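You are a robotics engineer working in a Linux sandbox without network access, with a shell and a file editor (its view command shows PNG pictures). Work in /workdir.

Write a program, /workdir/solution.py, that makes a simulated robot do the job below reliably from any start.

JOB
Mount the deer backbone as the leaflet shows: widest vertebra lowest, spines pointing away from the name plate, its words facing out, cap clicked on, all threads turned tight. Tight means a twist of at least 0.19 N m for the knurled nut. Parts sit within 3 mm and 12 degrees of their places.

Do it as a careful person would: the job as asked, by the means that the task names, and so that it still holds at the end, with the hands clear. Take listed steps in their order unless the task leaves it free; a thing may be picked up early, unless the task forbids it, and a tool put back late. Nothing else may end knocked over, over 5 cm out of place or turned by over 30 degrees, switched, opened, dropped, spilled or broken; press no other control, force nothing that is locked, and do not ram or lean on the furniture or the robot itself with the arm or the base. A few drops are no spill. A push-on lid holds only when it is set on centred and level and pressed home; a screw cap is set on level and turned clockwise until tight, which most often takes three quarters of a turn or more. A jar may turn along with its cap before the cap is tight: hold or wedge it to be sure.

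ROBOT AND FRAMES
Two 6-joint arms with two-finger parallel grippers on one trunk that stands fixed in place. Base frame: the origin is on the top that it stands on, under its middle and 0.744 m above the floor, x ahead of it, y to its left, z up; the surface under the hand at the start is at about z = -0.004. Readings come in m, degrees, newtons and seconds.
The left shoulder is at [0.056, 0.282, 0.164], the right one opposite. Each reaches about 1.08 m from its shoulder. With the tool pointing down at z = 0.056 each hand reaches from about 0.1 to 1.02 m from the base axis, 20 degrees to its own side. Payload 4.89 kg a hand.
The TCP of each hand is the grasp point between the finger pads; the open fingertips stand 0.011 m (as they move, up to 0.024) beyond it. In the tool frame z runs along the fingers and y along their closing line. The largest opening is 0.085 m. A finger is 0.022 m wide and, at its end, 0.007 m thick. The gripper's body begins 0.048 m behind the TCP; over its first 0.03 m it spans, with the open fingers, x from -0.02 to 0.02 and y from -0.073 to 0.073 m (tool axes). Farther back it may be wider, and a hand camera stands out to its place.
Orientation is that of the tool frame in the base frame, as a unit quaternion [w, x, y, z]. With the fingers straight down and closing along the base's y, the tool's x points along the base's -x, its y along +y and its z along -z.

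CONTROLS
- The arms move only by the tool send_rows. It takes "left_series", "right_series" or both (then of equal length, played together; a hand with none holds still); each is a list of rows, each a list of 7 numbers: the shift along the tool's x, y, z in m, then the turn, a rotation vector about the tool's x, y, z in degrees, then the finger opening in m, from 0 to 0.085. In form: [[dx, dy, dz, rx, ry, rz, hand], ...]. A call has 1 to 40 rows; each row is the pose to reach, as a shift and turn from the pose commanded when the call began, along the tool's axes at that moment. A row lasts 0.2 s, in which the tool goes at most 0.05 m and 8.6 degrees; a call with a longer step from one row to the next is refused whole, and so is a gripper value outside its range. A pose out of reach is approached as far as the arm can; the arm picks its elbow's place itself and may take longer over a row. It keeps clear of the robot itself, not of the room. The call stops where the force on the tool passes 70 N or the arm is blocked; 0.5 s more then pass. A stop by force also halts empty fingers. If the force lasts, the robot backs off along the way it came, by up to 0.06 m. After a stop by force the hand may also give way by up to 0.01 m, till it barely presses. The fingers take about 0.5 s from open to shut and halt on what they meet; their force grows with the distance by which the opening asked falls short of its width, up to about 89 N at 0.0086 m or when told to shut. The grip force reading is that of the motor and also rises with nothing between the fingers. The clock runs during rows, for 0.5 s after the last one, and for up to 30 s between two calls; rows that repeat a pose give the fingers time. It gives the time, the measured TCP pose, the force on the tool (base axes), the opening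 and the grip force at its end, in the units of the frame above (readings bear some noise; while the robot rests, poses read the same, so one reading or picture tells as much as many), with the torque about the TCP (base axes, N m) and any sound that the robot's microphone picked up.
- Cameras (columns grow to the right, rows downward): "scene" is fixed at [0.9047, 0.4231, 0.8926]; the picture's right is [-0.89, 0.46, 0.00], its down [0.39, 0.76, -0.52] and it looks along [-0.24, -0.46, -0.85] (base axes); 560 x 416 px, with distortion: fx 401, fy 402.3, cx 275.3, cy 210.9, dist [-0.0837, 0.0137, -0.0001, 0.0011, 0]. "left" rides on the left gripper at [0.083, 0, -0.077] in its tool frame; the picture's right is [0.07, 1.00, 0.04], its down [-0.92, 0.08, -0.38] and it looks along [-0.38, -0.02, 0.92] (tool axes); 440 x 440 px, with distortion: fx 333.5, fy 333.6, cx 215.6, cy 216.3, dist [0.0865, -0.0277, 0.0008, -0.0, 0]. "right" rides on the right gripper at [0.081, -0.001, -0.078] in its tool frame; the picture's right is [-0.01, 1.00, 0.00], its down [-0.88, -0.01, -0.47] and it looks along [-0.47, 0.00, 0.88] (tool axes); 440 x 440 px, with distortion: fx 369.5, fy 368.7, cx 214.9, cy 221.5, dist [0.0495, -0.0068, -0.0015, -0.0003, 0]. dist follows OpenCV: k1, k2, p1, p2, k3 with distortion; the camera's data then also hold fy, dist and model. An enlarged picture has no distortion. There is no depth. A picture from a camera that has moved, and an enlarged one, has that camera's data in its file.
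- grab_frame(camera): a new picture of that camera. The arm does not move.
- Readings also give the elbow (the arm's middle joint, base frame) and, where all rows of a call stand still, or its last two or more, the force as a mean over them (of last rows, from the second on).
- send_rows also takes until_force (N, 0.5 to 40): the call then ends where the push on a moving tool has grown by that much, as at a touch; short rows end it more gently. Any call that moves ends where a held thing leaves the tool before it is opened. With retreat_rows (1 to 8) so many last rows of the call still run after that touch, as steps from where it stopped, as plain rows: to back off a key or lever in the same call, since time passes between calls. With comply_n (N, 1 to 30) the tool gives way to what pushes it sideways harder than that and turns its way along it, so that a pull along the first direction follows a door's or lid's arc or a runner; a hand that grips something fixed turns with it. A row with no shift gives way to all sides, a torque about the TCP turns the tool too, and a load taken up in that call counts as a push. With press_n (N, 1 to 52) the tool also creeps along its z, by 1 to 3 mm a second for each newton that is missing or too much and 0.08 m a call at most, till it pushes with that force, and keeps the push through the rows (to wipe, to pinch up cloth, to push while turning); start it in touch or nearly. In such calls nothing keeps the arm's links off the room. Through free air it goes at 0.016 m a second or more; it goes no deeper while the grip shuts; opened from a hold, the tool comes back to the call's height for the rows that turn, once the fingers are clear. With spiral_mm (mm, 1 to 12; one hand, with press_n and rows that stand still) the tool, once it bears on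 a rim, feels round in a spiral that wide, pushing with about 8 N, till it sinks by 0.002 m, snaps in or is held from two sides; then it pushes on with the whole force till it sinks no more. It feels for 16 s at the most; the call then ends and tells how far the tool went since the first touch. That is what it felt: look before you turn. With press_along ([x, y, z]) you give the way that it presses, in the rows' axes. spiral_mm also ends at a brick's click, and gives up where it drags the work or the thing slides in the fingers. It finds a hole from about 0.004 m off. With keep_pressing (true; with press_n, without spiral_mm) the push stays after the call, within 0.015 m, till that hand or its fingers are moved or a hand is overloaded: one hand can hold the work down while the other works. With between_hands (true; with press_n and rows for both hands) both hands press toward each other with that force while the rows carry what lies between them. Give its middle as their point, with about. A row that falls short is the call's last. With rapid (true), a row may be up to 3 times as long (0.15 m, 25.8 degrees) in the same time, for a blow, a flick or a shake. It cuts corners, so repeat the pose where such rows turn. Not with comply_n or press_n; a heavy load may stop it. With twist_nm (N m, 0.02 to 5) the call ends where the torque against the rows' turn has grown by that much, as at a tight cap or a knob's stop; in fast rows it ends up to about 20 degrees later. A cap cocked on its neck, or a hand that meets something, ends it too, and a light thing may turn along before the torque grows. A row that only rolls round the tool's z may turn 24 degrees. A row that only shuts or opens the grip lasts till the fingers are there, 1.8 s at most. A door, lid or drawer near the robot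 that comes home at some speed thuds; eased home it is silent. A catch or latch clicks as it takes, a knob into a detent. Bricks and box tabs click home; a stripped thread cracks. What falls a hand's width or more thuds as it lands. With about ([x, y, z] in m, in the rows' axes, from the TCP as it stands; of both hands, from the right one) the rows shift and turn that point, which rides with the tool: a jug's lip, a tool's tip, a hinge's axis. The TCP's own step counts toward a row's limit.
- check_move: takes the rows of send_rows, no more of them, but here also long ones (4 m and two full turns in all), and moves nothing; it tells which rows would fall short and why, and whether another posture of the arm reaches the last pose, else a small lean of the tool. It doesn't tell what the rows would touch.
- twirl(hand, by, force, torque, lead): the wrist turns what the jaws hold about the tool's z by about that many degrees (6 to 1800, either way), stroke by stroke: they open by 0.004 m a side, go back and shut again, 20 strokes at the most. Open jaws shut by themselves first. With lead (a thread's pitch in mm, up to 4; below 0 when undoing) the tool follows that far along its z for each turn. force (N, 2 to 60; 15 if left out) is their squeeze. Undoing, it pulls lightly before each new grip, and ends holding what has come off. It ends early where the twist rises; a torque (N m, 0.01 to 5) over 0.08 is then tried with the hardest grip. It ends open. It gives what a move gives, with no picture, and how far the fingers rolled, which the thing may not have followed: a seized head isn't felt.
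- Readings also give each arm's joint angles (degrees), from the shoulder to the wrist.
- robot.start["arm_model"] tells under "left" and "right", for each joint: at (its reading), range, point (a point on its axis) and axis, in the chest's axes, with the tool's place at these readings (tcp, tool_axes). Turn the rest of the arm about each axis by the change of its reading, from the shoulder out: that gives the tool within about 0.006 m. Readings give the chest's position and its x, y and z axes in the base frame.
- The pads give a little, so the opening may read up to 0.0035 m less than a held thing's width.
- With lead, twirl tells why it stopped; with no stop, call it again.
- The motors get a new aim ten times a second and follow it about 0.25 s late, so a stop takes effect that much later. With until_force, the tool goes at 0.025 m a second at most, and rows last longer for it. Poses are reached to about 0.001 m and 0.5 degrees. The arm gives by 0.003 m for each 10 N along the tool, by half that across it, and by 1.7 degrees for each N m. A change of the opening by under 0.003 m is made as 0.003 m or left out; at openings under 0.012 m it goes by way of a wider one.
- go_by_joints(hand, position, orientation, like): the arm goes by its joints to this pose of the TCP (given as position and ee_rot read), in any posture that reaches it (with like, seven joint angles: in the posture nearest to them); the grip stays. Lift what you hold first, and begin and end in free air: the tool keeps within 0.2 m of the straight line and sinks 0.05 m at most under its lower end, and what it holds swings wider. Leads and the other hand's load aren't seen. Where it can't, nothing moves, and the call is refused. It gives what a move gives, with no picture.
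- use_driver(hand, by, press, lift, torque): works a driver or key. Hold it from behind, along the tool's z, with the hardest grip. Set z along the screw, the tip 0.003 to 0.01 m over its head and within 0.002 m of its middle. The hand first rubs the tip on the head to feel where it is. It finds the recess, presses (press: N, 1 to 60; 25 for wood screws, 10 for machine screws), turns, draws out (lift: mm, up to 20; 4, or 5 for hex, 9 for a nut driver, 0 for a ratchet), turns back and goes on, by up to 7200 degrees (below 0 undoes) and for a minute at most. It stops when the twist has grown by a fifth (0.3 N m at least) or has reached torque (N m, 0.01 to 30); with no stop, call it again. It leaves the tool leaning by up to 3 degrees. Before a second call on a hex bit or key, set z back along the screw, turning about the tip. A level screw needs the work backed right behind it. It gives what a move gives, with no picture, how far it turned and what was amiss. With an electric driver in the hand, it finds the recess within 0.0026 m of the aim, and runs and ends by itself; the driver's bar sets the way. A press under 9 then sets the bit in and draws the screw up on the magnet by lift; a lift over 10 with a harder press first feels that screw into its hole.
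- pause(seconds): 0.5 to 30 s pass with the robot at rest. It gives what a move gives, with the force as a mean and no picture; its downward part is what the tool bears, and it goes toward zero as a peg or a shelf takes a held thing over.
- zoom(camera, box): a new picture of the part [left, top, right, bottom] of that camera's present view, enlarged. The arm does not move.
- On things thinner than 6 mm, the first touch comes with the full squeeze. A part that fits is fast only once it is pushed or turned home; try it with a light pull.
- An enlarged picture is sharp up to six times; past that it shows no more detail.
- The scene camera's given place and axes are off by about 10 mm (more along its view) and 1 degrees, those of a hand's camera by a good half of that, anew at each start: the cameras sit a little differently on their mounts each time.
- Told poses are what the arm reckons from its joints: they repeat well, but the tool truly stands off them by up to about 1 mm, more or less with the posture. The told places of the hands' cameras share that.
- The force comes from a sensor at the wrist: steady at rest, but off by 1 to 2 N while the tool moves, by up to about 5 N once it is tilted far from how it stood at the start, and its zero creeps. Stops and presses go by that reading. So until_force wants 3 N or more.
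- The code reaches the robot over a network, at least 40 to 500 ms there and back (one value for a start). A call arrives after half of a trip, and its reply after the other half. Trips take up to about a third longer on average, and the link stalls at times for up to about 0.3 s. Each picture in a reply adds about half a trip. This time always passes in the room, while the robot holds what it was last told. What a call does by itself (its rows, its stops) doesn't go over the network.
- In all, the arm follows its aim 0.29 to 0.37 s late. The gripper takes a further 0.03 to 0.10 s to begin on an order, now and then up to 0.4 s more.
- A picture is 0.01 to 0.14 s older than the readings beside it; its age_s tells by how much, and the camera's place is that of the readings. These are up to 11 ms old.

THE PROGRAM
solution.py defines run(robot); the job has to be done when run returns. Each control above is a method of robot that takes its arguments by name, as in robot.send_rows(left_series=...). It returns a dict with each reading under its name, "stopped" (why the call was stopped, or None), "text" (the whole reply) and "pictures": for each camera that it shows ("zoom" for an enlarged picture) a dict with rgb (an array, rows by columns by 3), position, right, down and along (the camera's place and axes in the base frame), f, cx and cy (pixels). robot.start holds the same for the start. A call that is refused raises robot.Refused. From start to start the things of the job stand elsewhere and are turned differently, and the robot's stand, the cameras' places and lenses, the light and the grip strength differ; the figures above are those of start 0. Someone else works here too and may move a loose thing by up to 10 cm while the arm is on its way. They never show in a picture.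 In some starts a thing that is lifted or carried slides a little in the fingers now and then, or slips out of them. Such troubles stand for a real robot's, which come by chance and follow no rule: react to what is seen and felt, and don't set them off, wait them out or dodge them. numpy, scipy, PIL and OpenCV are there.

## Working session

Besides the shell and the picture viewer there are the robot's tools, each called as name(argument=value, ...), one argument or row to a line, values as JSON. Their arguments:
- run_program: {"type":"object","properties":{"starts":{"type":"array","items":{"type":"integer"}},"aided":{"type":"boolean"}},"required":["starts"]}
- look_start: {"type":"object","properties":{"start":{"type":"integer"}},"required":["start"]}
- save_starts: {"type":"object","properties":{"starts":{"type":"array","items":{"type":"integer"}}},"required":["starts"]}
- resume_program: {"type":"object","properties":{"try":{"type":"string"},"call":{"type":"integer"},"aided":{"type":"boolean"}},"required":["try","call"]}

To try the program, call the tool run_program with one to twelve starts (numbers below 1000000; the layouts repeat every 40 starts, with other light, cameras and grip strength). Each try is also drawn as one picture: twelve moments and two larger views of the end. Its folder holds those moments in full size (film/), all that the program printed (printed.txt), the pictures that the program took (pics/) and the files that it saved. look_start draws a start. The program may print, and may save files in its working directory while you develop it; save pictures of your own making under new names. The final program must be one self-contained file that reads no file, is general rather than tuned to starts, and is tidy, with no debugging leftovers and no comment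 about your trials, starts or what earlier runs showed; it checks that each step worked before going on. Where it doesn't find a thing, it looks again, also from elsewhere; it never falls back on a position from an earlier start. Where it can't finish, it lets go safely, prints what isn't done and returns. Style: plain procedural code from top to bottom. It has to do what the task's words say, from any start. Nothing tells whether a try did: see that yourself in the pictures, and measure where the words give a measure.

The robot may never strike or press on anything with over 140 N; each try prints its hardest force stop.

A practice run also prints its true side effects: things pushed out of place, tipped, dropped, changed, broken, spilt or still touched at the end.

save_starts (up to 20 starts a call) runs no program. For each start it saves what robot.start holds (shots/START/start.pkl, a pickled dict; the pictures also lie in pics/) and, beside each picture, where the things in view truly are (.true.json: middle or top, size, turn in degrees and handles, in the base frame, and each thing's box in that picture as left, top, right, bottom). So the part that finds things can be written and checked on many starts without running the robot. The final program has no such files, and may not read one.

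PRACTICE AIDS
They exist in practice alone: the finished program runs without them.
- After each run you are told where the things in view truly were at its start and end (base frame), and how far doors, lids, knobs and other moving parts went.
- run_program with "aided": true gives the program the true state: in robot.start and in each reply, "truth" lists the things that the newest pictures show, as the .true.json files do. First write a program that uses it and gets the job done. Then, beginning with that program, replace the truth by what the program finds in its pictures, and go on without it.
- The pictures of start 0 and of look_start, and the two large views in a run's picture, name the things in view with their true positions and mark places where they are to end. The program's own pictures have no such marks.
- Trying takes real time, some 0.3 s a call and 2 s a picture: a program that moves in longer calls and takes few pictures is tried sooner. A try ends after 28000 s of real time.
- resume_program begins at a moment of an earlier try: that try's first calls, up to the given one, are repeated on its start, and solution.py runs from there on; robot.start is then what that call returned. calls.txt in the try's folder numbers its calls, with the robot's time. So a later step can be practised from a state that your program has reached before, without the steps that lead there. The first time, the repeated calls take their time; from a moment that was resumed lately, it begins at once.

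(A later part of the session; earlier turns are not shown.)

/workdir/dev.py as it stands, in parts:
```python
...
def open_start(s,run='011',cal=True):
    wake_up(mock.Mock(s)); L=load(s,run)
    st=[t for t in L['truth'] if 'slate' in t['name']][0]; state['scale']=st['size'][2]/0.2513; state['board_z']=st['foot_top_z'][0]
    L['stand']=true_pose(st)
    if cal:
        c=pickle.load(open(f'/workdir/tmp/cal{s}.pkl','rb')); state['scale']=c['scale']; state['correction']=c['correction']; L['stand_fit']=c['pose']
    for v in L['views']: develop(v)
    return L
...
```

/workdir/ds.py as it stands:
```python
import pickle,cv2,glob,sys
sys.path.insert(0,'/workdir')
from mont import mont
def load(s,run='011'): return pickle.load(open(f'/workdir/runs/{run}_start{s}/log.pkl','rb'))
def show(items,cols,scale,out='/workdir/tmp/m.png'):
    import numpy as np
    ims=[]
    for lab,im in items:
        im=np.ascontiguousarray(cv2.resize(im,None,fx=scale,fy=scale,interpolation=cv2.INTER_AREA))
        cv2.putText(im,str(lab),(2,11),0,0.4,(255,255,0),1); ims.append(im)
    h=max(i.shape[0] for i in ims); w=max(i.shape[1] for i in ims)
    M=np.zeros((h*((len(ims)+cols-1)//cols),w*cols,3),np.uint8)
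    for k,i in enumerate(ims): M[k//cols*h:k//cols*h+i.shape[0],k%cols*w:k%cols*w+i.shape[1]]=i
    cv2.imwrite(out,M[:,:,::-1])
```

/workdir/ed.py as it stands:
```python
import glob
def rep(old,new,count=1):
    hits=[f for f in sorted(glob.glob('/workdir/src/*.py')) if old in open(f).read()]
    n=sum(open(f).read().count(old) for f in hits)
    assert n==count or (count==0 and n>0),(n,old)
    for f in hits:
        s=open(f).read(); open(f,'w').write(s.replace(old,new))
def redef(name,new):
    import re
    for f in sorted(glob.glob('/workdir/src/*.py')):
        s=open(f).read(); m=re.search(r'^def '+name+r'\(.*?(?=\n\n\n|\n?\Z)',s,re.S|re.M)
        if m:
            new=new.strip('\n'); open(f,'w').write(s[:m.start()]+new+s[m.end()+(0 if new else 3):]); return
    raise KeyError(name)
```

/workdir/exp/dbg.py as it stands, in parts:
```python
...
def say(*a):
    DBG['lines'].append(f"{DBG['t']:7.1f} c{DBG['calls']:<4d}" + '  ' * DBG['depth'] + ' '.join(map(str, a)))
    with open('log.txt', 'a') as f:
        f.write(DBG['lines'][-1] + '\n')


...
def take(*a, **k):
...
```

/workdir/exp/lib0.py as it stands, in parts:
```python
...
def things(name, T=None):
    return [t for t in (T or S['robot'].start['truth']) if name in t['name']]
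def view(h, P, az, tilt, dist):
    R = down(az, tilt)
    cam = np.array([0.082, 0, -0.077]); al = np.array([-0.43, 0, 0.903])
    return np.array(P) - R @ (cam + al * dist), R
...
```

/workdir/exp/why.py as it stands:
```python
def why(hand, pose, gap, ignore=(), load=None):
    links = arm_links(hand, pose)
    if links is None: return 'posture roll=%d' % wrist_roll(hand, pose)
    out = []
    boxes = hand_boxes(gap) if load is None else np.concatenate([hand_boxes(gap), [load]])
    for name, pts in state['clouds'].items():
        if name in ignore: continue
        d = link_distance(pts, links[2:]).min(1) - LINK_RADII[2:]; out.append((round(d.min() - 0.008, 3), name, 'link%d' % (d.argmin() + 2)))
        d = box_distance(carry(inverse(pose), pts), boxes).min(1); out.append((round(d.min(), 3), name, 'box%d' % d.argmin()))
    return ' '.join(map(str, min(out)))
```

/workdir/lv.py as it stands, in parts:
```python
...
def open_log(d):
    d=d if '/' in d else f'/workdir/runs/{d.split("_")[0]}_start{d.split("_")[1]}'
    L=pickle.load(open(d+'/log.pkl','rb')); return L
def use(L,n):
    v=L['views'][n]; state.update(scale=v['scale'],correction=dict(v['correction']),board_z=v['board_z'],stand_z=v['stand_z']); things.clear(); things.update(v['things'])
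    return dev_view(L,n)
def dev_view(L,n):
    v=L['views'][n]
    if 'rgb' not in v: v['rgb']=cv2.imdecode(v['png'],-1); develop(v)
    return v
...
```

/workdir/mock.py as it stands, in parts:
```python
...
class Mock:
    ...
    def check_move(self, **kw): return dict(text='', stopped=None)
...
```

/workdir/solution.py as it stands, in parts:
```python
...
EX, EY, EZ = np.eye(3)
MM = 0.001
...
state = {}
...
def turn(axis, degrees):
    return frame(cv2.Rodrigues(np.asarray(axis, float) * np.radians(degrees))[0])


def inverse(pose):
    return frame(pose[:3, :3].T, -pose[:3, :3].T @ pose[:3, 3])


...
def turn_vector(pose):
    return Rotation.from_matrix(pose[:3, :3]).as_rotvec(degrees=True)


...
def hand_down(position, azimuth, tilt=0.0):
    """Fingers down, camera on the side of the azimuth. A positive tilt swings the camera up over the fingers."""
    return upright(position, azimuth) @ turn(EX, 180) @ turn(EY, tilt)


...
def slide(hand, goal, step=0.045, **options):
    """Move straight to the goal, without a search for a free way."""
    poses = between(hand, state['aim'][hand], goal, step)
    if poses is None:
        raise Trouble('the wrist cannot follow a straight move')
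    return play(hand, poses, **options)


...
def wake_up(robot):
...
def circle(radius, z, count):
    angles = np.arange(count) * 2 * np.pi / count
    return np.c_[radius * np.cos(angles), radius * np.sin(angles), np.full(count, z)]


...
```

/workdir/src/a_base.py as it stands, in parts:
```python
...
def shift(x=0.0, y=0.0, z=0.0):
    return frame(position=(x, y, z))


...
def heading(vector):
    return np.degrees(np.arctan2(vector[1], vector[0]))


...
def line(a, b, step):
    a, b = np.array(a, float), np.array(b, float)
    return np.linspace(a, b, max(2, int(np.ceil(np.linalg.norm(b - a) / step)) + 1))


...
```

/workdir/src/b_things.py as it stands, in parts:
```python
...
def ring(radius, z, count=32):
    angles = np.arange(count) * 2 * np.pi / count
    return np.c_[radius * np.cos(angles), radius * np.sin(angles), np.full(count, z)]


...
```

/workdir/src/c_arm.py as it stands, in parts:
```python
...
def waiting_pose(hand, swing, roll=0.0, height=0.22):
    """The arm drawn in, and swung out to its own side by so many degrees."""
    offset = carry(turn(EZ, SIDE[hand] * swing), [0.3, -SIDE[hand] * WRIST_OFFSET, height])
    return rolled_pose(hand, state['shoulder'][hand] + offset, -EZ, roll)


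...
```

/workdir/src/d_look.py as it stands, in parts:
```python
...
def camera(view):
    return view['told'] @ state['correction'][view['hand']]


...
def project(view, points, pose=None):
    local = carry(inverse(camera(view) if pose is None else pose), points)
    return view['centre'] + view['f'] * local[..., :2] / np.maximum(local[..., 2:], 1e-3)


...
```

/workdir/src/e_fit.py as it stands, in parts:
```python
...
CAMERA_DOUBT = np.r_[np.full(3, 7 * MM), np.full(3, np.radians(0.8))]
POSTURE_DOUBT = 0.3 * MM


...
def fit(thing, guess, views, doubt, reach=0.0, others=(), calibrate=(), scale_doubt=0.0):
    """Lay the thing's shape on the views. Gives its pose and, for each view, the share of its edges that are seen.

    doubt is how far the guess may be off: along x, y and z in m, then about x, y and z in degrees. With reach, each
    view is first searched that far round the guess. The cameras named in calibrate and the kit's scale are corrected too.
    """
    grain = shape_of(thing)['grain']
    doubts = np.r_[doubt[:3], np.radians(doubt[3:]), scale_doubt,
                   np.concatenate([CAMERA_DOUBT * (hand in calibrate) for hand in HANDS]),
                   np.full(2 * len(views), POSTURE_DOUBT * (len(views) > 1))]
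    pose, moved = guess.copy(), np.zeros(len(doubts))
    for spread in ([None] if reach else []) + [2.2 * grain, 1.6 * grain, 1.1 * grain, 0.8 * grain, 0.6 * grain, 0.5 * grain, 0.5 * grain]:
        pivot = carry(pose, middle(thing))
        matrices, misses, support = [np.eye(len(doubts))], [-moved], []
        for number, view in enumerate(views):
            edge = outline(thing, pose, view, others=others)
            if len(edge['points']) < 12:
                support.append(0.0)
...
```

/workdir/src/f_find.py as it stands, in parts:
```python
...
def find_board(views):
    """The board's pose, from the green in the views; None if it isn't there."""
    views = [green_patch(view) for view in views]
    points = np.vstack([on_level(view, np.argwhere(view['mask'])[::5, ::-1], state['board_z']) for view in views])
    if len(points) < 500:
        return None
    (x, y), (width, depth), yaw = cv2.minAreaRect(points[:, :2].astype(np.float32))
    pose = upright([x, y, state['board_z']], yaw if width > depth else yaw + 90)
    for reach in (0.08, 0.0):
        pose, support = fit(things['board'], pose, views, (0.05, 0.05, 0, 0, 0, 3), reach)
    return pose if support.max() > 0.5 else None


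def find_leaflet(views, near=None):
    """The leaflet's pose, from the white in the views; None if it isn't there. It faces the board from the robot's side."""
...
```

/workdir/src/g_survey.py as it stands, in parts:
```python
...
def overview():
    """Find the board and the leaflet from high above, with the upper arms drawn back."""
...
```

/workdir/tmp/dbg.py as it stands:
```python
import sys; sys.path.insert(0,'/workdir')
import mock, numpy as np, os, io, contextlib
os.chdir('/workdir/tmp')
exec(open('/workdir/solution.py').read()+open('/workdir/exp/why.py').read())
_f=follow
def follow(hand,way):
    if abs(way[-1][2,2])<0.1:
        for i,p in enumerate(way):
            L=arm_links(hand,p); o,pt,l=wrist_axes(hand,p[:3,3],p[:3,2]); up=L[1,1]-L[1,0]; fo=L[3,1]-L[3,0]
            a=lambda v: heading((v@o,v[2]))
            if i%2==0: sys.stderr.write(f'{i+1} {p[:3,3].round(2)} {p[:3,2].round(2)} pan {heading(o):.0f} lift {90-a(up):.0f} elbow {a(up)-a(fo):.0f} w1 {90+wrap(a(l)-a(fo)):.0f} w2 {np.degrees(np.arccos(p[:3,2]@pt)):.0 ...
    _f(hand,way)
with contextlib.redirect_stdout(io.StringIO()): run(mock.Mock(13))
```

View /workdir/tmp/m.png

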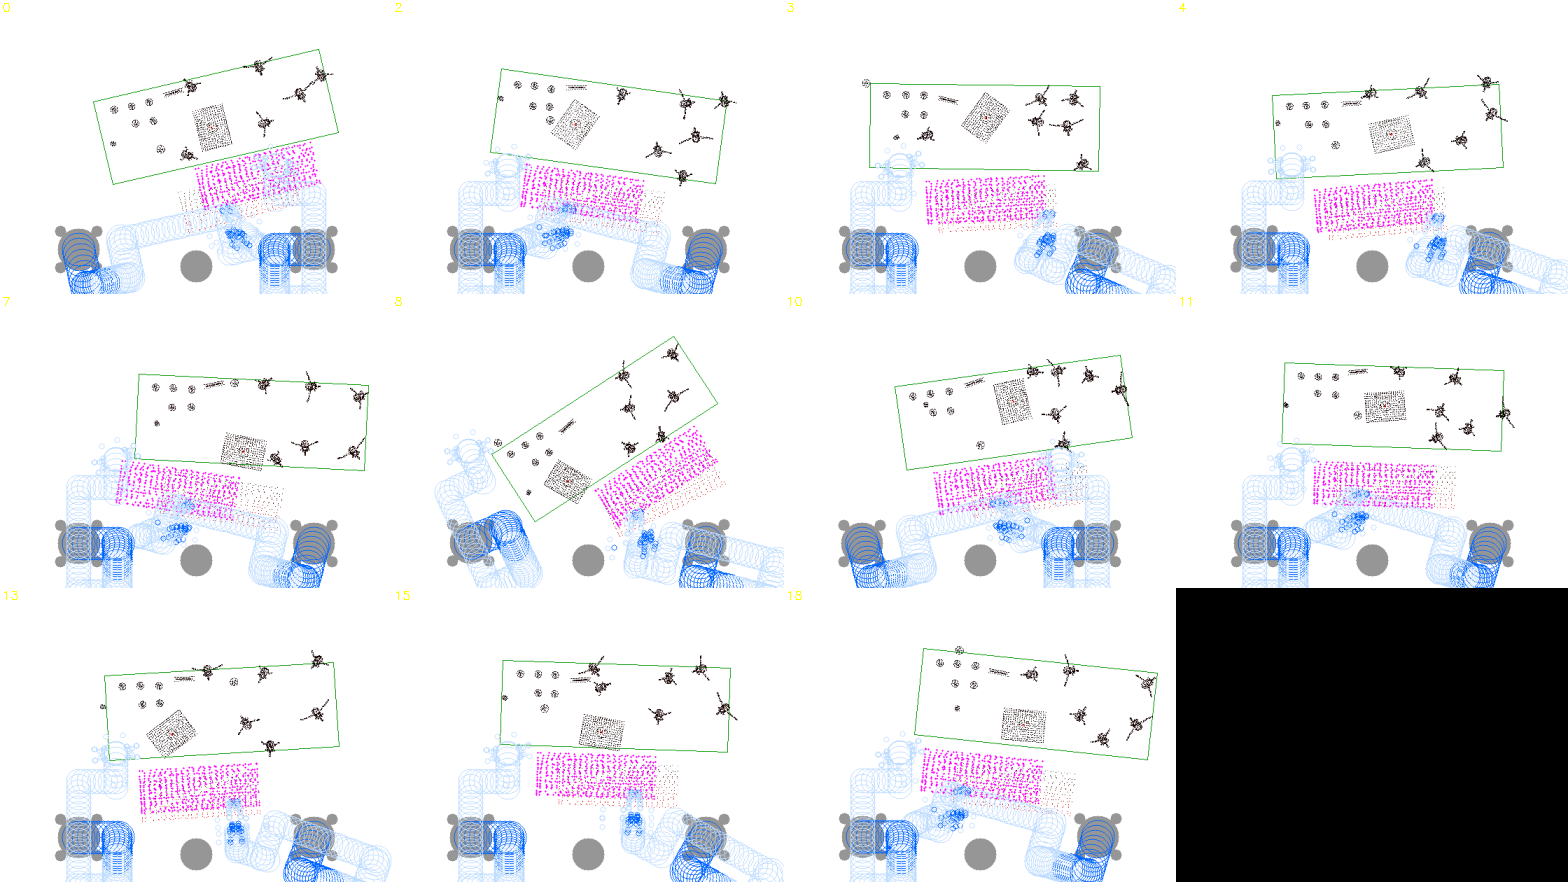

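```bash
cd /workdir && ls runs/011_start7 runs/011_start7/film runs/012_start13 | head -70; cat exp/e8.py | head -60; cat runs/012_start13/printed.txt | head -60
```

```text
runs/011_start7:
calls.txt
film
film.png
log.pkl
pics
printed.txt
solution.py

runs/011_start7/film:
00_0s.png
01_22s.png
02_36s.png
03_59s.png
04_83s.png
05_103s.png
06_117s.png
07_138s.png
08_166s.png
09_197s.png
10_224s.png
11_257s.png

runs/012_start13:
calls.txt
film
film.png
pics
printed.txt
solution.py
def rows_to(hand, poses):
    back = inverse(state['aim'][hand])
    return [[*map(float, (back @ p)[:3, 3]), *map(float, turn_vector(back @ p)), float(state['gap'][hand])] for p in poses]
def leaf():
    c = [t for t in state['truth'] if 'leaflet' in t['name']]
    return c and (c[0]['centre'], c[0]['yaw'], c[0]['tilt'])
def run(robot):
    if 'arm_model' not in robot.start: robot.start['arm_model'] = {h: {'point': [[0.06, 0.42 * SIDE[h], 0]]} for h in HANDS}
    if 'left_position' not in robot.start: robot.start.update(robot.pause(seconds=0.5))
    robot.start['pictures'] = {}
    wake_up(robot); h = 'left'; state['gap'][h] = 0.009
    goal = rolled_pose(h, np.array([0.41, 0.09, 0.28]), unit(np.array([0.97, -0.26, 0])), 0)
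    mid = tool(h).copy(); mid[2, 3] = 0.28
    slide(h, mid)
    r = robot.check_move(left_series=rows_to(h, between(h, mid, goal))); print(r)
    far = rolled_pose(h, np.array([1.0, 0.0, 0.28]), -EZ, 100)
    r = robot.check_move(left_series=rows_to(h, between(h, mid, far))); print(r)
    L = upright([0.193, -0.017, -0.005], 95) @ shift(y=-0.0965); state['clouds']['leaflet'] = carry(L, leaflet_cloud())
    state['clouds']['stand'] = line([0.428, 0.086, 0], [0.428, 0.086, 0.26], 0.01)
    keep(look(h, carry(L, [0.2, 0.09, 0.1]), None, 0.42, 45, [70, 60, 50], -22), 'leaf'); print(leaf())
    keep(look(h, carry(L, [0.1, 0.1, 0.2]), None, 0.35, 0, [180, 160, 140], 20), 'leaf'); print(leaf())
    slide(h, mid)
    for p in between(h, mid, goal)[8::2]:
        r = slide(h, p); print(tool(h)[:3, 3], r['left_joint angles'], r['stopped'], (link_distance(state['clouds']['leaflet'], arm_links(h, tool(h), False)).min(1)).round(3))
        if r['stopped']: break
    robot.grab_frame(camera='scene')
{'stopped': None, 'text': 'every row is in reach', 'every row is in reach': '', 'truth': [{'name': 'slate specimen stand', 'centre': [0.426, 0.087, 0.129], 'size': [0.146, 0.107, 0.25], 'yaw': -53.0, 'tilt': 0, 'foot_top_z': [0.004, 0.254]}, {'name': 'loin vertebra', 'centre': [0.497, -0.435, 0.018], 'size': [0.126, 0.054, 0.029], 'yaw': 127.0, 'tilt': 0, 'foot_top_z': [0.004, 0.033]}, {'name': 'cork disc', 'centre': [0.597, 0.133, 0.014], 'size': [0.024, 0.024, 0.006], 'yaw': 109.0, 'tilt': 0, 'foot_top_z': [0.012, 0.017]}, {'name': 'loin vertebra', 'centre': [0.654, -0.043, 0.021], 'size': [0.111, 0.055, 0.028], 'yaw': 102.0, 'tilt': 29, 'foot_top_z': [-0.01, 0.051]}, {'name': 'cork disc', 'centre': [0.599, 0.2, 0.014], 'size': [0.024, 0.024, 0.006], 'yaw': -75.0, 'tilt': 0, 'foot_top_z':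 [0.012, 0.017]}, {'name': 'loin vertebra', 'centre': [0.47, -0.175, 0.017], 'size': [0.096, 0.056, 0.027], 'yaw': -53.0, 'tilt': 0, 'foot_top_z': [0.004, 0.031]}, {'name': 'cork disc', 'centre': [0.595, 0.264, 0.014], 'size': [0.024, 0.024, 0.006], 'yaw': 105.0, 'tilt': 0, 'foot_top_z': [0.012, 0.017]}, {'name': 'loin vertebra', 'centre': [0.684, -0.427, 0.013], 'size': [0.082, 0.057, 0.026], 'yaw': 49.0, 'tilt': 10, 'foot_top_z': [-0.009, 0.034]}, {'name': 'cork disc', 'centre': [0.535, 0.13, 0.014], 'size': [0.024, 0.024, 0.006], 'yaw': -79.0, 'tilt': 0, 'foot_top_z': [0.012, 0.017]}, {'name': 'loin vertebra', 'centre': [0.376, -0.265, 0.016], 'size': [0.067, 0.058, 0.025], 'yaw': 88.0, 'tilt': 0, 'foot_top_z': [0.004, 0.029]}, {'name': 'cork disc', 'centre': [0.53, 0.192, 0.014], 'size': [0.024, 0.024, 0.006], 'yaw': -106.0, 'tilt': 0, 'foot_top_z': [0.012, 0.017]}, {'name': 'loin vertebra', 'centre': [0.638, -0.236, 0.016], 'size': [0.053, 0.059, 0.024], 'yaw': 62.0, 'tilt': 0, 'foot_top_z': [0.004, 0.028]}, {'name': 'name plate', 'centre': [0.611, 0.043, 0.014], 'size': [0.059, 0.003, 0.031], 'yaw': -88.0, 'tilt': 90, 'foot_top_z': [0.012, 0.015]}, {'name': 'knurled nut', 'centre': [0.613, -0.134, 0.011], 'size': [0.027, 0.027, 0.014], 'yaw': -45.0, 'tilt': 0, 'foot_top_z': [0.004, 0.017]}, {'name': 'acorn cap', 'centre': [0.523, 0.331, 0.254], 'size': [0.015, 0.015, 0.019], 'yaw': 165.0, 'tilt': 90, 'foot_top_z': [0.246, 0.262]}], 'pictures': {}}
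{'stopped': None, 'text': 'left hand would fall short: row 9, 10, 11, 12, 13 (row 9: joint 3 at its end (1 is at the shoulder); short by 0.011 m and 0.0 degrees; no clear posture reaches the last pose from here)', 'left hand would fall short': 'row 9, 10, 11, 12, 13 (row 9: joint 3 at its end (1 is at the shoulder); short by 0.011 m and 0.0 degrees; no clear posture reaches the last pose from here)', 'truth': [{'name': 'slate specimen stand', 'centre': [0.426, 0.087, 0.129], 'size': [0.146, 0.107, 0.25], 'yaw': -53.0, 'tilt': 0, 'foot_top_z': [0.004, 0.254]}, {'name': 'loin vertebra', 'centre': [0.497, -0.435, 0.018], 'size': [0.126, 0.054, 0.029], 'yaw': 127.0, 'tilt': 0, 'foot_top_z': [0.004, 0.033]}, {'name': 'cork disc', 'centre': [0.597, 0.133, 0.014], 'size': [0.024, 0.024, 0.006], 'yaw': 109.0, 'tilt': 0, 'foot_top_z': [0.012, 0.017]}, {'name': 'loin vertebra', 'centre': [0.654, -0.043, 0.021], 'size': [0.111, 0.055, 0.028], 'yaw': 102.0, 'tilt': 29, 'foot_top_z': [-0.01, 0.051]}, {'name': 'cork disc', 'centre': [0.599, 0.2, 0.014], 'size': [0.024, 0.024, 0.006], 'yaw': -75.0, 'tilt': 0, 'foot_top_z': [0.012, 0.017]}, {'name': 'loin vertebra', 'centre': [0.47, -0.175, 0.017], 'size': [0.096, 0.056, 0.027], 'yaw': -53.0, 'tilt': 0, 'foot_top_z': [0.004, 0.031]}, {'name': 'cork disc', 'centre': [0.595, 0.264, 0.014], 'size': [0.024, 0.024, 0.006], 'yaw': 105.0, 'tilt': 0, 'foot_top_z': [0.012, 0.017]}, {'name': 'loin vertebra', 'centre': [0.684, -0.427, 0.013], 'size': [0.082, 0.057, 0.026], 'yaw': 49.0, 'tilt': 10, 'foot_top_z': [-0.009, 0.034]}, {'name': 'cork disc', 'centre': [0.535, 0.13, 0.014], 'size': [0.024, 0.024, 0.006], 'yaw': -79.0, 'tilt': 0, 'foot_top_z': [0.012, 0.017]}, {'name': 'loin vertebra', 'centre': [0.376, -0.265, 0.016], 'size': [0.067, 0.058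, 0.025], 'yaw': 88.0, 'tilt': 0, 'foot_top_z': [0.004, 0.029]}, {'name': 'cork disc', 'centre': [0.53, 0.192, 0.014], 'size': [0.024, 0.024, 0.006], 'yaw': -106.0, 'tilt': 0, 'foot_top_z': [0.012, 0.017]}, {'name': 'loin vertebra', 'centre': [0.638, -0.236, 0.016], 'size': [0.053, 0.059, 0.024], 'yaw': 62.0, 'tilt': 0, 'foot_top_z': [0.004, 0.028]}, {'name': 'name plate', 'centre': [0.611, 0.043, 0.014], 'size': [0.059, 0.003, 0.031], 'yaw': -88.0, 'tilt': 90, 'foot_top_z': [0.012, 0.015]}, {'name': 'knurled nut', 'centre': [0.613, -0.134, 0.011], 'size': [0.027, 0.027, 0.014], 'yaw': -45.0, 'tilt': 0, 'foot_top_z': [0.004, 0.017]}, {'name': 'acorn cap', 'centre': [0.523, 0.331, 0.254], 'size': [0.015, 0.015, 0.019], 'yaw': 165.0, 'tilt': 90, 'foot_top_z': [0.246, 0.262]}], 'pictures': {}}
[]
([0.193, -0.017, 0.128], 95.0, 0)
[0.4709 0.2217 0.2794] [5.3, -22.5, 0.0, 135.2, 151.4, 84.0, -61.0] None [0.173 0.174 0.424 0.267 0.178 0.163 0.253]
[0.4612 0.1978 0.2797] [9.9, -20.7, 0.0, 142.3, 172.0, 86.2, -50.2] None [0.183 0.184 0.428 0.227 0.123 0.108 0.207]
[0.4497 0.1739 0.28  ] [16.0, -14.1, 0.0, 147.3, 194.5, 91.1, -39.1] None [0.196 0.194 0.42  0.193 0.072 0.061 0.157]
[0.4384 0.1502 0.2798] [22.6, -3.4, 0.0, 149.5, 217.2, 97.1, -27.9] None [0.212 0.197 0.392 0.164 0.032 0.03  0.108]
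[0.4266 0.126  0.2803] [29.5, 8.4, 0.0, 148.7, 236.9, 104.1, -16.6] None [0.228 0.191 0.354 0.132 0.005 0.003 0.064]
   STOP stopped in row 2 (left hand): the arm was blocked; the commanded pose is now the measured one 265.7
[0.4264 0.1255 0.2809] [29.6, 8.5, 0.0, 148.6, 237.0, 104.2, -16.5] stopped in row 2 (left hand): the arm was blocked; the commanded pose is now the measured one [0.228 0.192 0.355 0.131 0.004 0.003 0.065]
```

View /workdir/runs/011_start7/film.png

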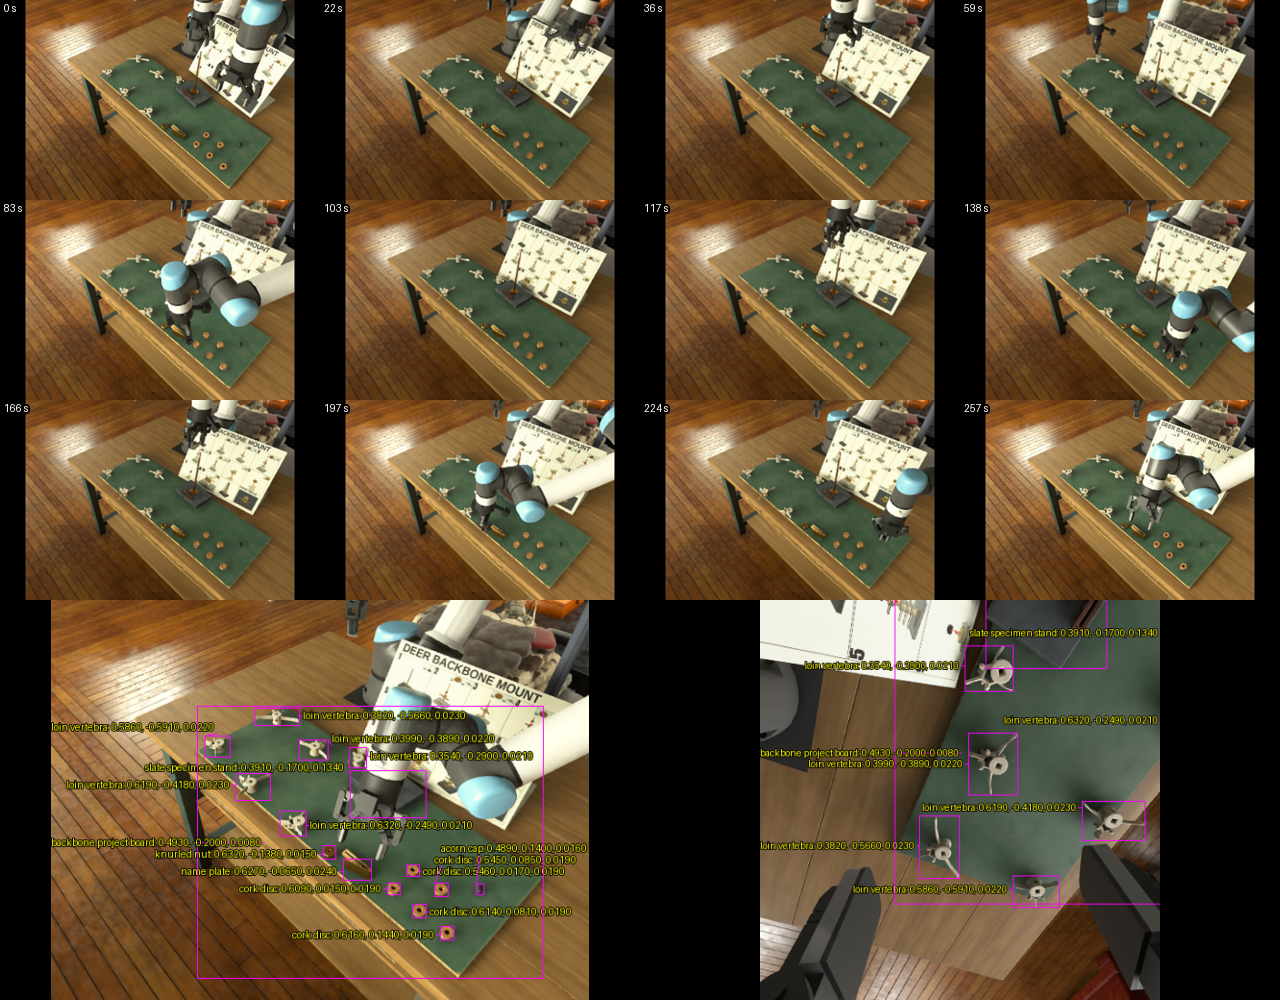

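```bash
cd /workdir && python - <<'E'
exec(open('/workdir/dev.py').read())
ims=[]
for s in (7,12,3):
    L=open_start(s)
    for v in L['views']:
        if v['tag'] in ('back','over'):
            im=v['rgb'].copy()
            for z in (0,0.164,0.3,0.4,0.5):
                for u in project(v,ring(0.055,z,24)): cv2.circle(im,tuple(np.clip(u,-999,999).astype(int)),1,(255,0,255),-1)
            ims.append((f"{s} {v['tag']} {camera(v)[:3,3]}",im))
show(ims[:12],4,0.9)
E
```

```text
(no output)
```

View /workdir/tmp/m.png

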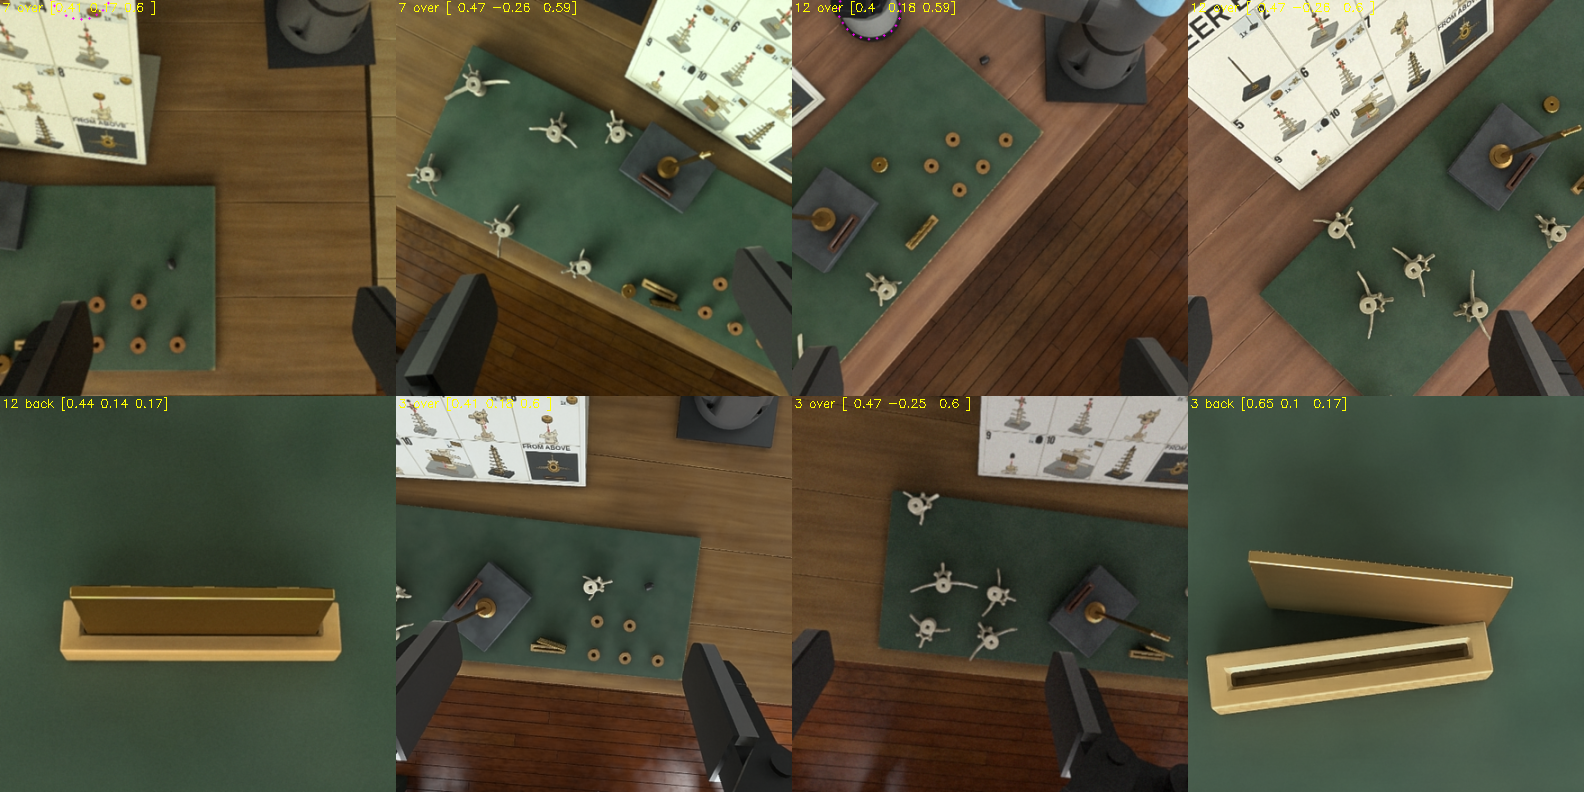

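```bash
cd /workdir && cat > build.sh <<'E'
#!/bin/bash
# build.sh            -> clean solution;  build.sh dbg [exp.py] -> with the development log
cd /workdir; if [ "$1" = dbg ]; then cat src/*.py $2 exp/dbg.py > solution.py; else cat src/*.py > solution.py; fi; python -m py_compile solution.py && wc -l solution.py
E
chmod +x build.sh; cat > exp/e10.py <<'E'


def rows_to(hand, poses):
    back = inverse(state['aim'][hand])
    return [[*map(float, (back @ p)[:3, 3]), *map(float, turn_vector(back @ p)), float(state['gap'][hand])] for p in poses]
def run(robot):
    wake_up(robot)
    overview()
    h = 'left'
    slide('right', waiting_pose('right', 40, height=0.3))
    slide(h, hand_down((0.55, 0.0, 0.5), 180)); 
    slide(h, hand_down((0.55, 0.0, 0.5), 180, 60)); take(h)
    slide(h, hand_down((0.5, 0.1, 0.5), 90) @ turn(EX, 50)); take(h)
    slide(h, hand_down((0.5, 0.1, 0.5), 90) @ turn(EX, -50)); take(h)
    slide(h, hand_down((0.4, 0.0, 0.5), 10)); take(h)
    slide(h, hand_down((0.4, 0.0, 0.5), 10, -35)); take(h)
    slide(h, hand_down((0.3, 0.0, 0.5), 0)); take(h)
    state['gap'][h] = 0.0
    for z in (0.1, 0.15, 0.2, 0.25, 0.3, 0.4, 0.5):
        poses = [hand_down((x, 0, z), 0) for x in np.arange(0.2, -0.101, -0.01)]
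        say(z, robot.check_move(left_series=rows_to(h, poses))['text'])
E
./build.sh dbg exp/e10.py
```

```text
1936 solution.py
```

run_program(
  starts=[12],
  aided=true,
)

```text
start 12: the program ran to its end; ended at 17 s after 12 calls; force stops 0; side effects: none; picture: runs/014_start12/film.png
truly, at the start (base frame, m): slate specimen stand middle [0.381, -0.059, 0.124], turned 145.0 degrees; loin vertebra middle [0.631, -0.092, 0.016], turned -161.0 degrees; cork disc middle [0.329, 0.164, 0.013], turned -44.0 degrees; loin vertebra middle [0.625, -0.242, 0.016], turned 13.0 degrees; cork disc middle [0.288, 0.205, 0.013], turned 147.0 degrees; loin vertebra middle [0.562, -0.177, 0.015], turned 37.0 degrees; cork disc middle [0.239, 0.245, 0.013], turned 134.0 degrees; loin vertebra middle [0.501, -0.305, 0.015], turned 59.0 degrees; cork disc middle [0.287, 0.115, 0.013], turned 129.0 degrees; loin vertebra middle [0.808, -0.228, 0.014], turned -170.0 degrees; cork disc middle [0.24, 0.152, 0.013], turned 130.0 degrees; loin vertebra middle [0.489, 0.032, 0.014], turned 140.0 degrees; name plate middle [0.403, 0.1, 0.018], turned -41.0 degrees; knurled nut middle [0.286, 0.026, 0.009], turned -91.0 degrees; acorn cap middle [0.085, 0.21, 0.001], turned 27.0 degrees; backbone leaflet middle [0.241, -0.293, 0.126], turned 134.0 degrees
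truly, at the end (base frame, m): slate specimen stand middle [0.381, -0.059, 0.124], turned 145.0 degrees; loin vertebra middle [0.631, -0.092, 0.016], turned -161.0 degrees; cork disc middle [0.329, 0.164, 0.013], turned -44.0 degrees; loin vertebra middle [0.625, -0.242, 0.016], turned 13.0 degrees; cork disc middle [0.288, 0.205, 0.013], turned 147.0 degrees; loin vertebra middle [0.562, -0.177, 0.015], turned 37.0 degrees; cork disc middle [0.239, 0.245, 0.013], turned 134.0 degrees; loin vertebra middle [0.501, -0.305, 0.015], turned 59.0 degrees; cork disc middle [0.287, 0.115, 0.013], turned 129.0 degrees; loin vertebra middle [0.808, -0.228, 0.014], turned -170.0 degrees; cork disc middle [0.24, 0.152, 0.013], turned 130.0 degrees; loin vertebra middle [0.489, 0.032, 0.014], turned 140.0 degrees; name plate middle [0.403, 0.1, 0.018], turned -41.0 degrees; knurled nut middle [0.286, 0.026, 0.009], turned -91.0 degrees; acorn cap middle [0.085, 0.21, 0.001], turned 27.0 degrees
Traceback (most recent call last):
  File "solution.py", line 1931, in run
    _run(robot)
    ~~~~^^^^^^^
  File "solution.py", line 1830, in run
    overview()
    ~~~~~~~~^^
  File "solution.py", line 1911, in outer
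    r = inner(*a, **k)
  File "solution.py", line 1104, in overview
    raise Trouble('the board and the leaflet were not both found')
<run_path>.Trouble: the board and the leaflet were not both found

t 16.7 calls 12 views 6 cpu 1
```

```bash
cd /workdir && cat runs/014_start12/log.txt | cut -c1-200; python lv.py 014_12 0-5
```

```text
    0.0 c0   overview
    3.7 c1     . l 15  <390.5 219.7 564.2 y75.0 l179.9> g85.0/85.1 G 0.0 F [0.5, -0.5, 0.2] Q 0.0  
    7.6 c3     . r 15  <357.3 -182.4 563.8 y-74.8 l179.9> g85.0/85.1 G 0.0 F [0.9, 0.7, 0.0] Q 0.02  
    7.6 c4     find_board [view0 view1]
    7.6 c4       fit board [0, 1] <418.4 -65.3 5.0 y139.0 l0.0> -> <423.4 -75.9 5.0 y138.6 l0.0> [0.44 0.08]
    7.6 c4       fit board [0, 1] <423.4 -75.9 5.0 y138.6 l0.0> -> <423.2 -76.1 5.0 y138.8 l0.0> [0.45 0.09]
    7.6 c4       = find_board None cpu 0.1
    9.3 c5     . l 4  <399.3 231.9 564.1 y105.1 l179.9> g85.0/85.1 G 0.0 F [0.3, -0.8, -0.2] Q 0.01  
   11.2 c7     . r 5  <373.8 -199.3 563.9 y-105.3 l180.0> g85.0/85.1 G 0.0 F [-0.3, 0.2, -0.2] Q 0.01  
   11.2 c8     find_board [view0 view1 view2 view3]
   11.2 c8       fit board [0, 1, 2, 3] <422.5 -69.1 5.0 y138.9 l0.0> -> <428.0 -78.5 5.0 y138.4 l0.0> [0.19 0.09 0.34 0.13]
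   11.2 c8       fit board [0, 1, 2, 3] <428.0 -78.5 5.0 y138.4 l0.0> -> <427.4 -79.8 5.0 y138.7 l0.0> [0.29 0.12 0.39 0.15]
   11.2 c8       = find_board None cpu 0.1
   14.0 c9     . l 9  <406.1 241.9 563.8 y44.9 l179.9> g85.0/85.1 G 0.0 F [0.3, -1.1, 0.2] Q -0.01  
   16.7 c11    . r 9  <385.9 -214.2 563.8 y-44.8 l179.7> g85.0/85.1 G 0.0 F [0.4, -0.2, -0.5] Q 0.0  
   16.7 c12    find_board [view0 view1 view2 view3 ..]
   16.7 c12      fit board [0, 1, 2, 3, 4, 5] <421.8 -65.8 5.0 y138.9 l0.0> -> <428.5 -80.1 5.0 y138.6 l0.0> [0.22 0.13 0.36 0.13 0.21 0.1 ]
   16.7 c12      fit board [0, 1, 2, 3, 4, 5] <428.5 -80.1 5.0 y138.6 l0.0> -> <428.8 -81.0 5.0 y138.7 l0.0> [0.27 0.16 0.33 0.15 0.27 0.07]
   16.7 c12      = find_board None cpu 0.2
   16.7 c12    TROUBLE the board and the leaflet were not both found
```

View /workdir/tmp/m.png

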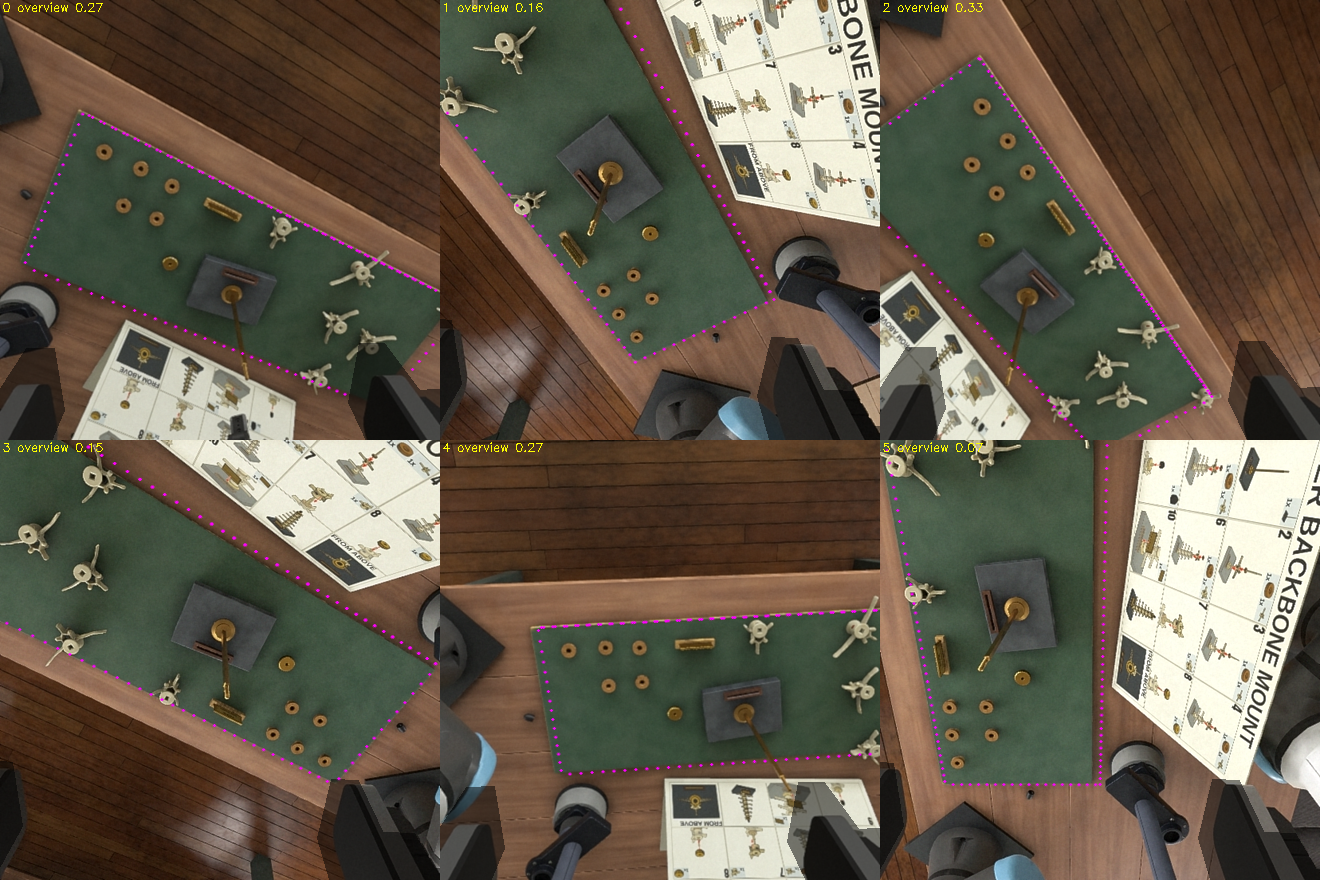

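```bash
cd /workdir && python - <<'E'
from ed import *
rep("""POSTURE_DOUBT = 0.3 * MM
""","""VIEW_DOUBT = {True: 0.3 * MM, False: 6 * MM}  # how far views may disagree, by whether their camera is calibrated
""")
rep("""                   np.full(2 * len(views), POSTURE_DOUBT * (len(views) > 1))]""",
"""                   np.repeat([VIEW_DOUBT[view['hand'] in [*state['stand_z'], *calibrate]] for view in views], 2) * (len(views) > 1)]""")
rep("""    for reach in (0.08, 0.0):
        pose, support = fit(things['board'], pose, views, (0.05, 0.05, 0, 0, 0, 3), reach)
    return pose if support.max() > 0.5 else None""","""    for reach, scale_doubt in ((0.08, 0), (0.02, 0.02), (0, 0.01)):
        pose, support = fit(things['board'], pose, views, (0.05, 0.05, 0, 0, 0, 3), reach, scale_doubt=scale_doubt)
    state['scale'] = np.clip(state['scale'], 0.94, 1.06)
    return pose if support.max() > 0.4 else None""")
E
python - <<'E'
exec(open('/workdir/lv.py').read().split("if __name__")[0])
L=open_log('014_12'); use(L,0); V=[dev_view(L,n) for n in range(6)]
for k in (2,4,6):
    state['scale']=1.0; things['board']['pose']=find_board(V[:k]); print(things['board']['pose'][:3,3]*1000,state['scale']); l=find_leaflet(V[:k]); print((l@shift(y=0.0965))[:3,3]*1000,heading(l[:3,0]))
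ims=[]
for v in (V[1],V[4],V[5],V[0]):
    im=cv2.resize(v['rgb'],None,fx=2,fy=2)
    for z,r,x in ((0,.055,0),(0.06,.055,0),(0.15,0.016,-0.06),(0.25,0.016,-0.06),(0.35,0.016,-0.06)):
        for u in project(v,ring(r,z,24)+[x,0,0]): cv2.circle(im,tuple(np.clip(2*u,-999,999).astype(int)),1,(255,0,255),-1)
    for u in project(v,line([0,0,0],[0,0,0.4],0.05)): cv2.circle(im,tuple(np.clip(2*u,-999,999).astype(int)),2,(0,255,255),-1)
    ims.append(('',im[300:]))
show(ims,2,0.9)
E
```

```text
[419.05 -54.98   5.  ] 0.968810293008373
[ 236.33 -301.2    -4.  ] 133.72473892356254
[418.72 -53.9    5.  ] 0.968645596826618
[ 237.2  -303.19   -4.  ] 133.70002660115085
[419.63 -54.46   5.  ] 0.968988391183252
[ 237.53 -302.51   -4.  ] 133.80658622471108
```

View /workdir/tmp/m.png

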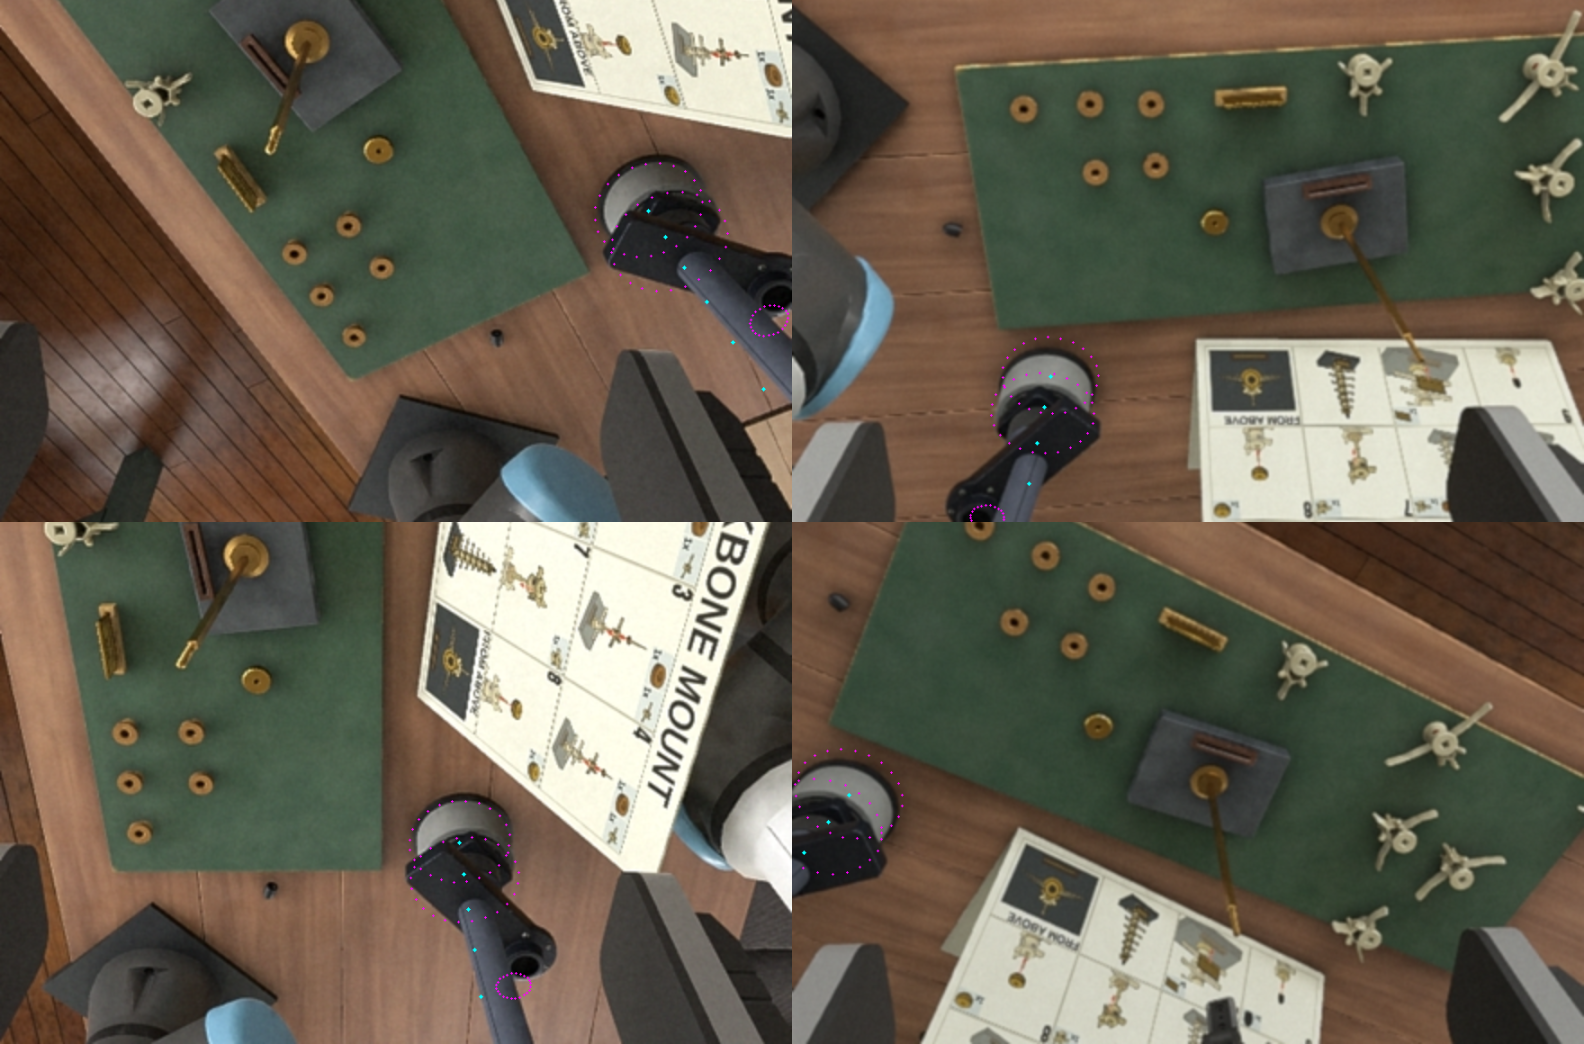

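```bash
cd /workdir && ./build.sh dbg exp/e10.py
```

```text
1937 solution.py
```

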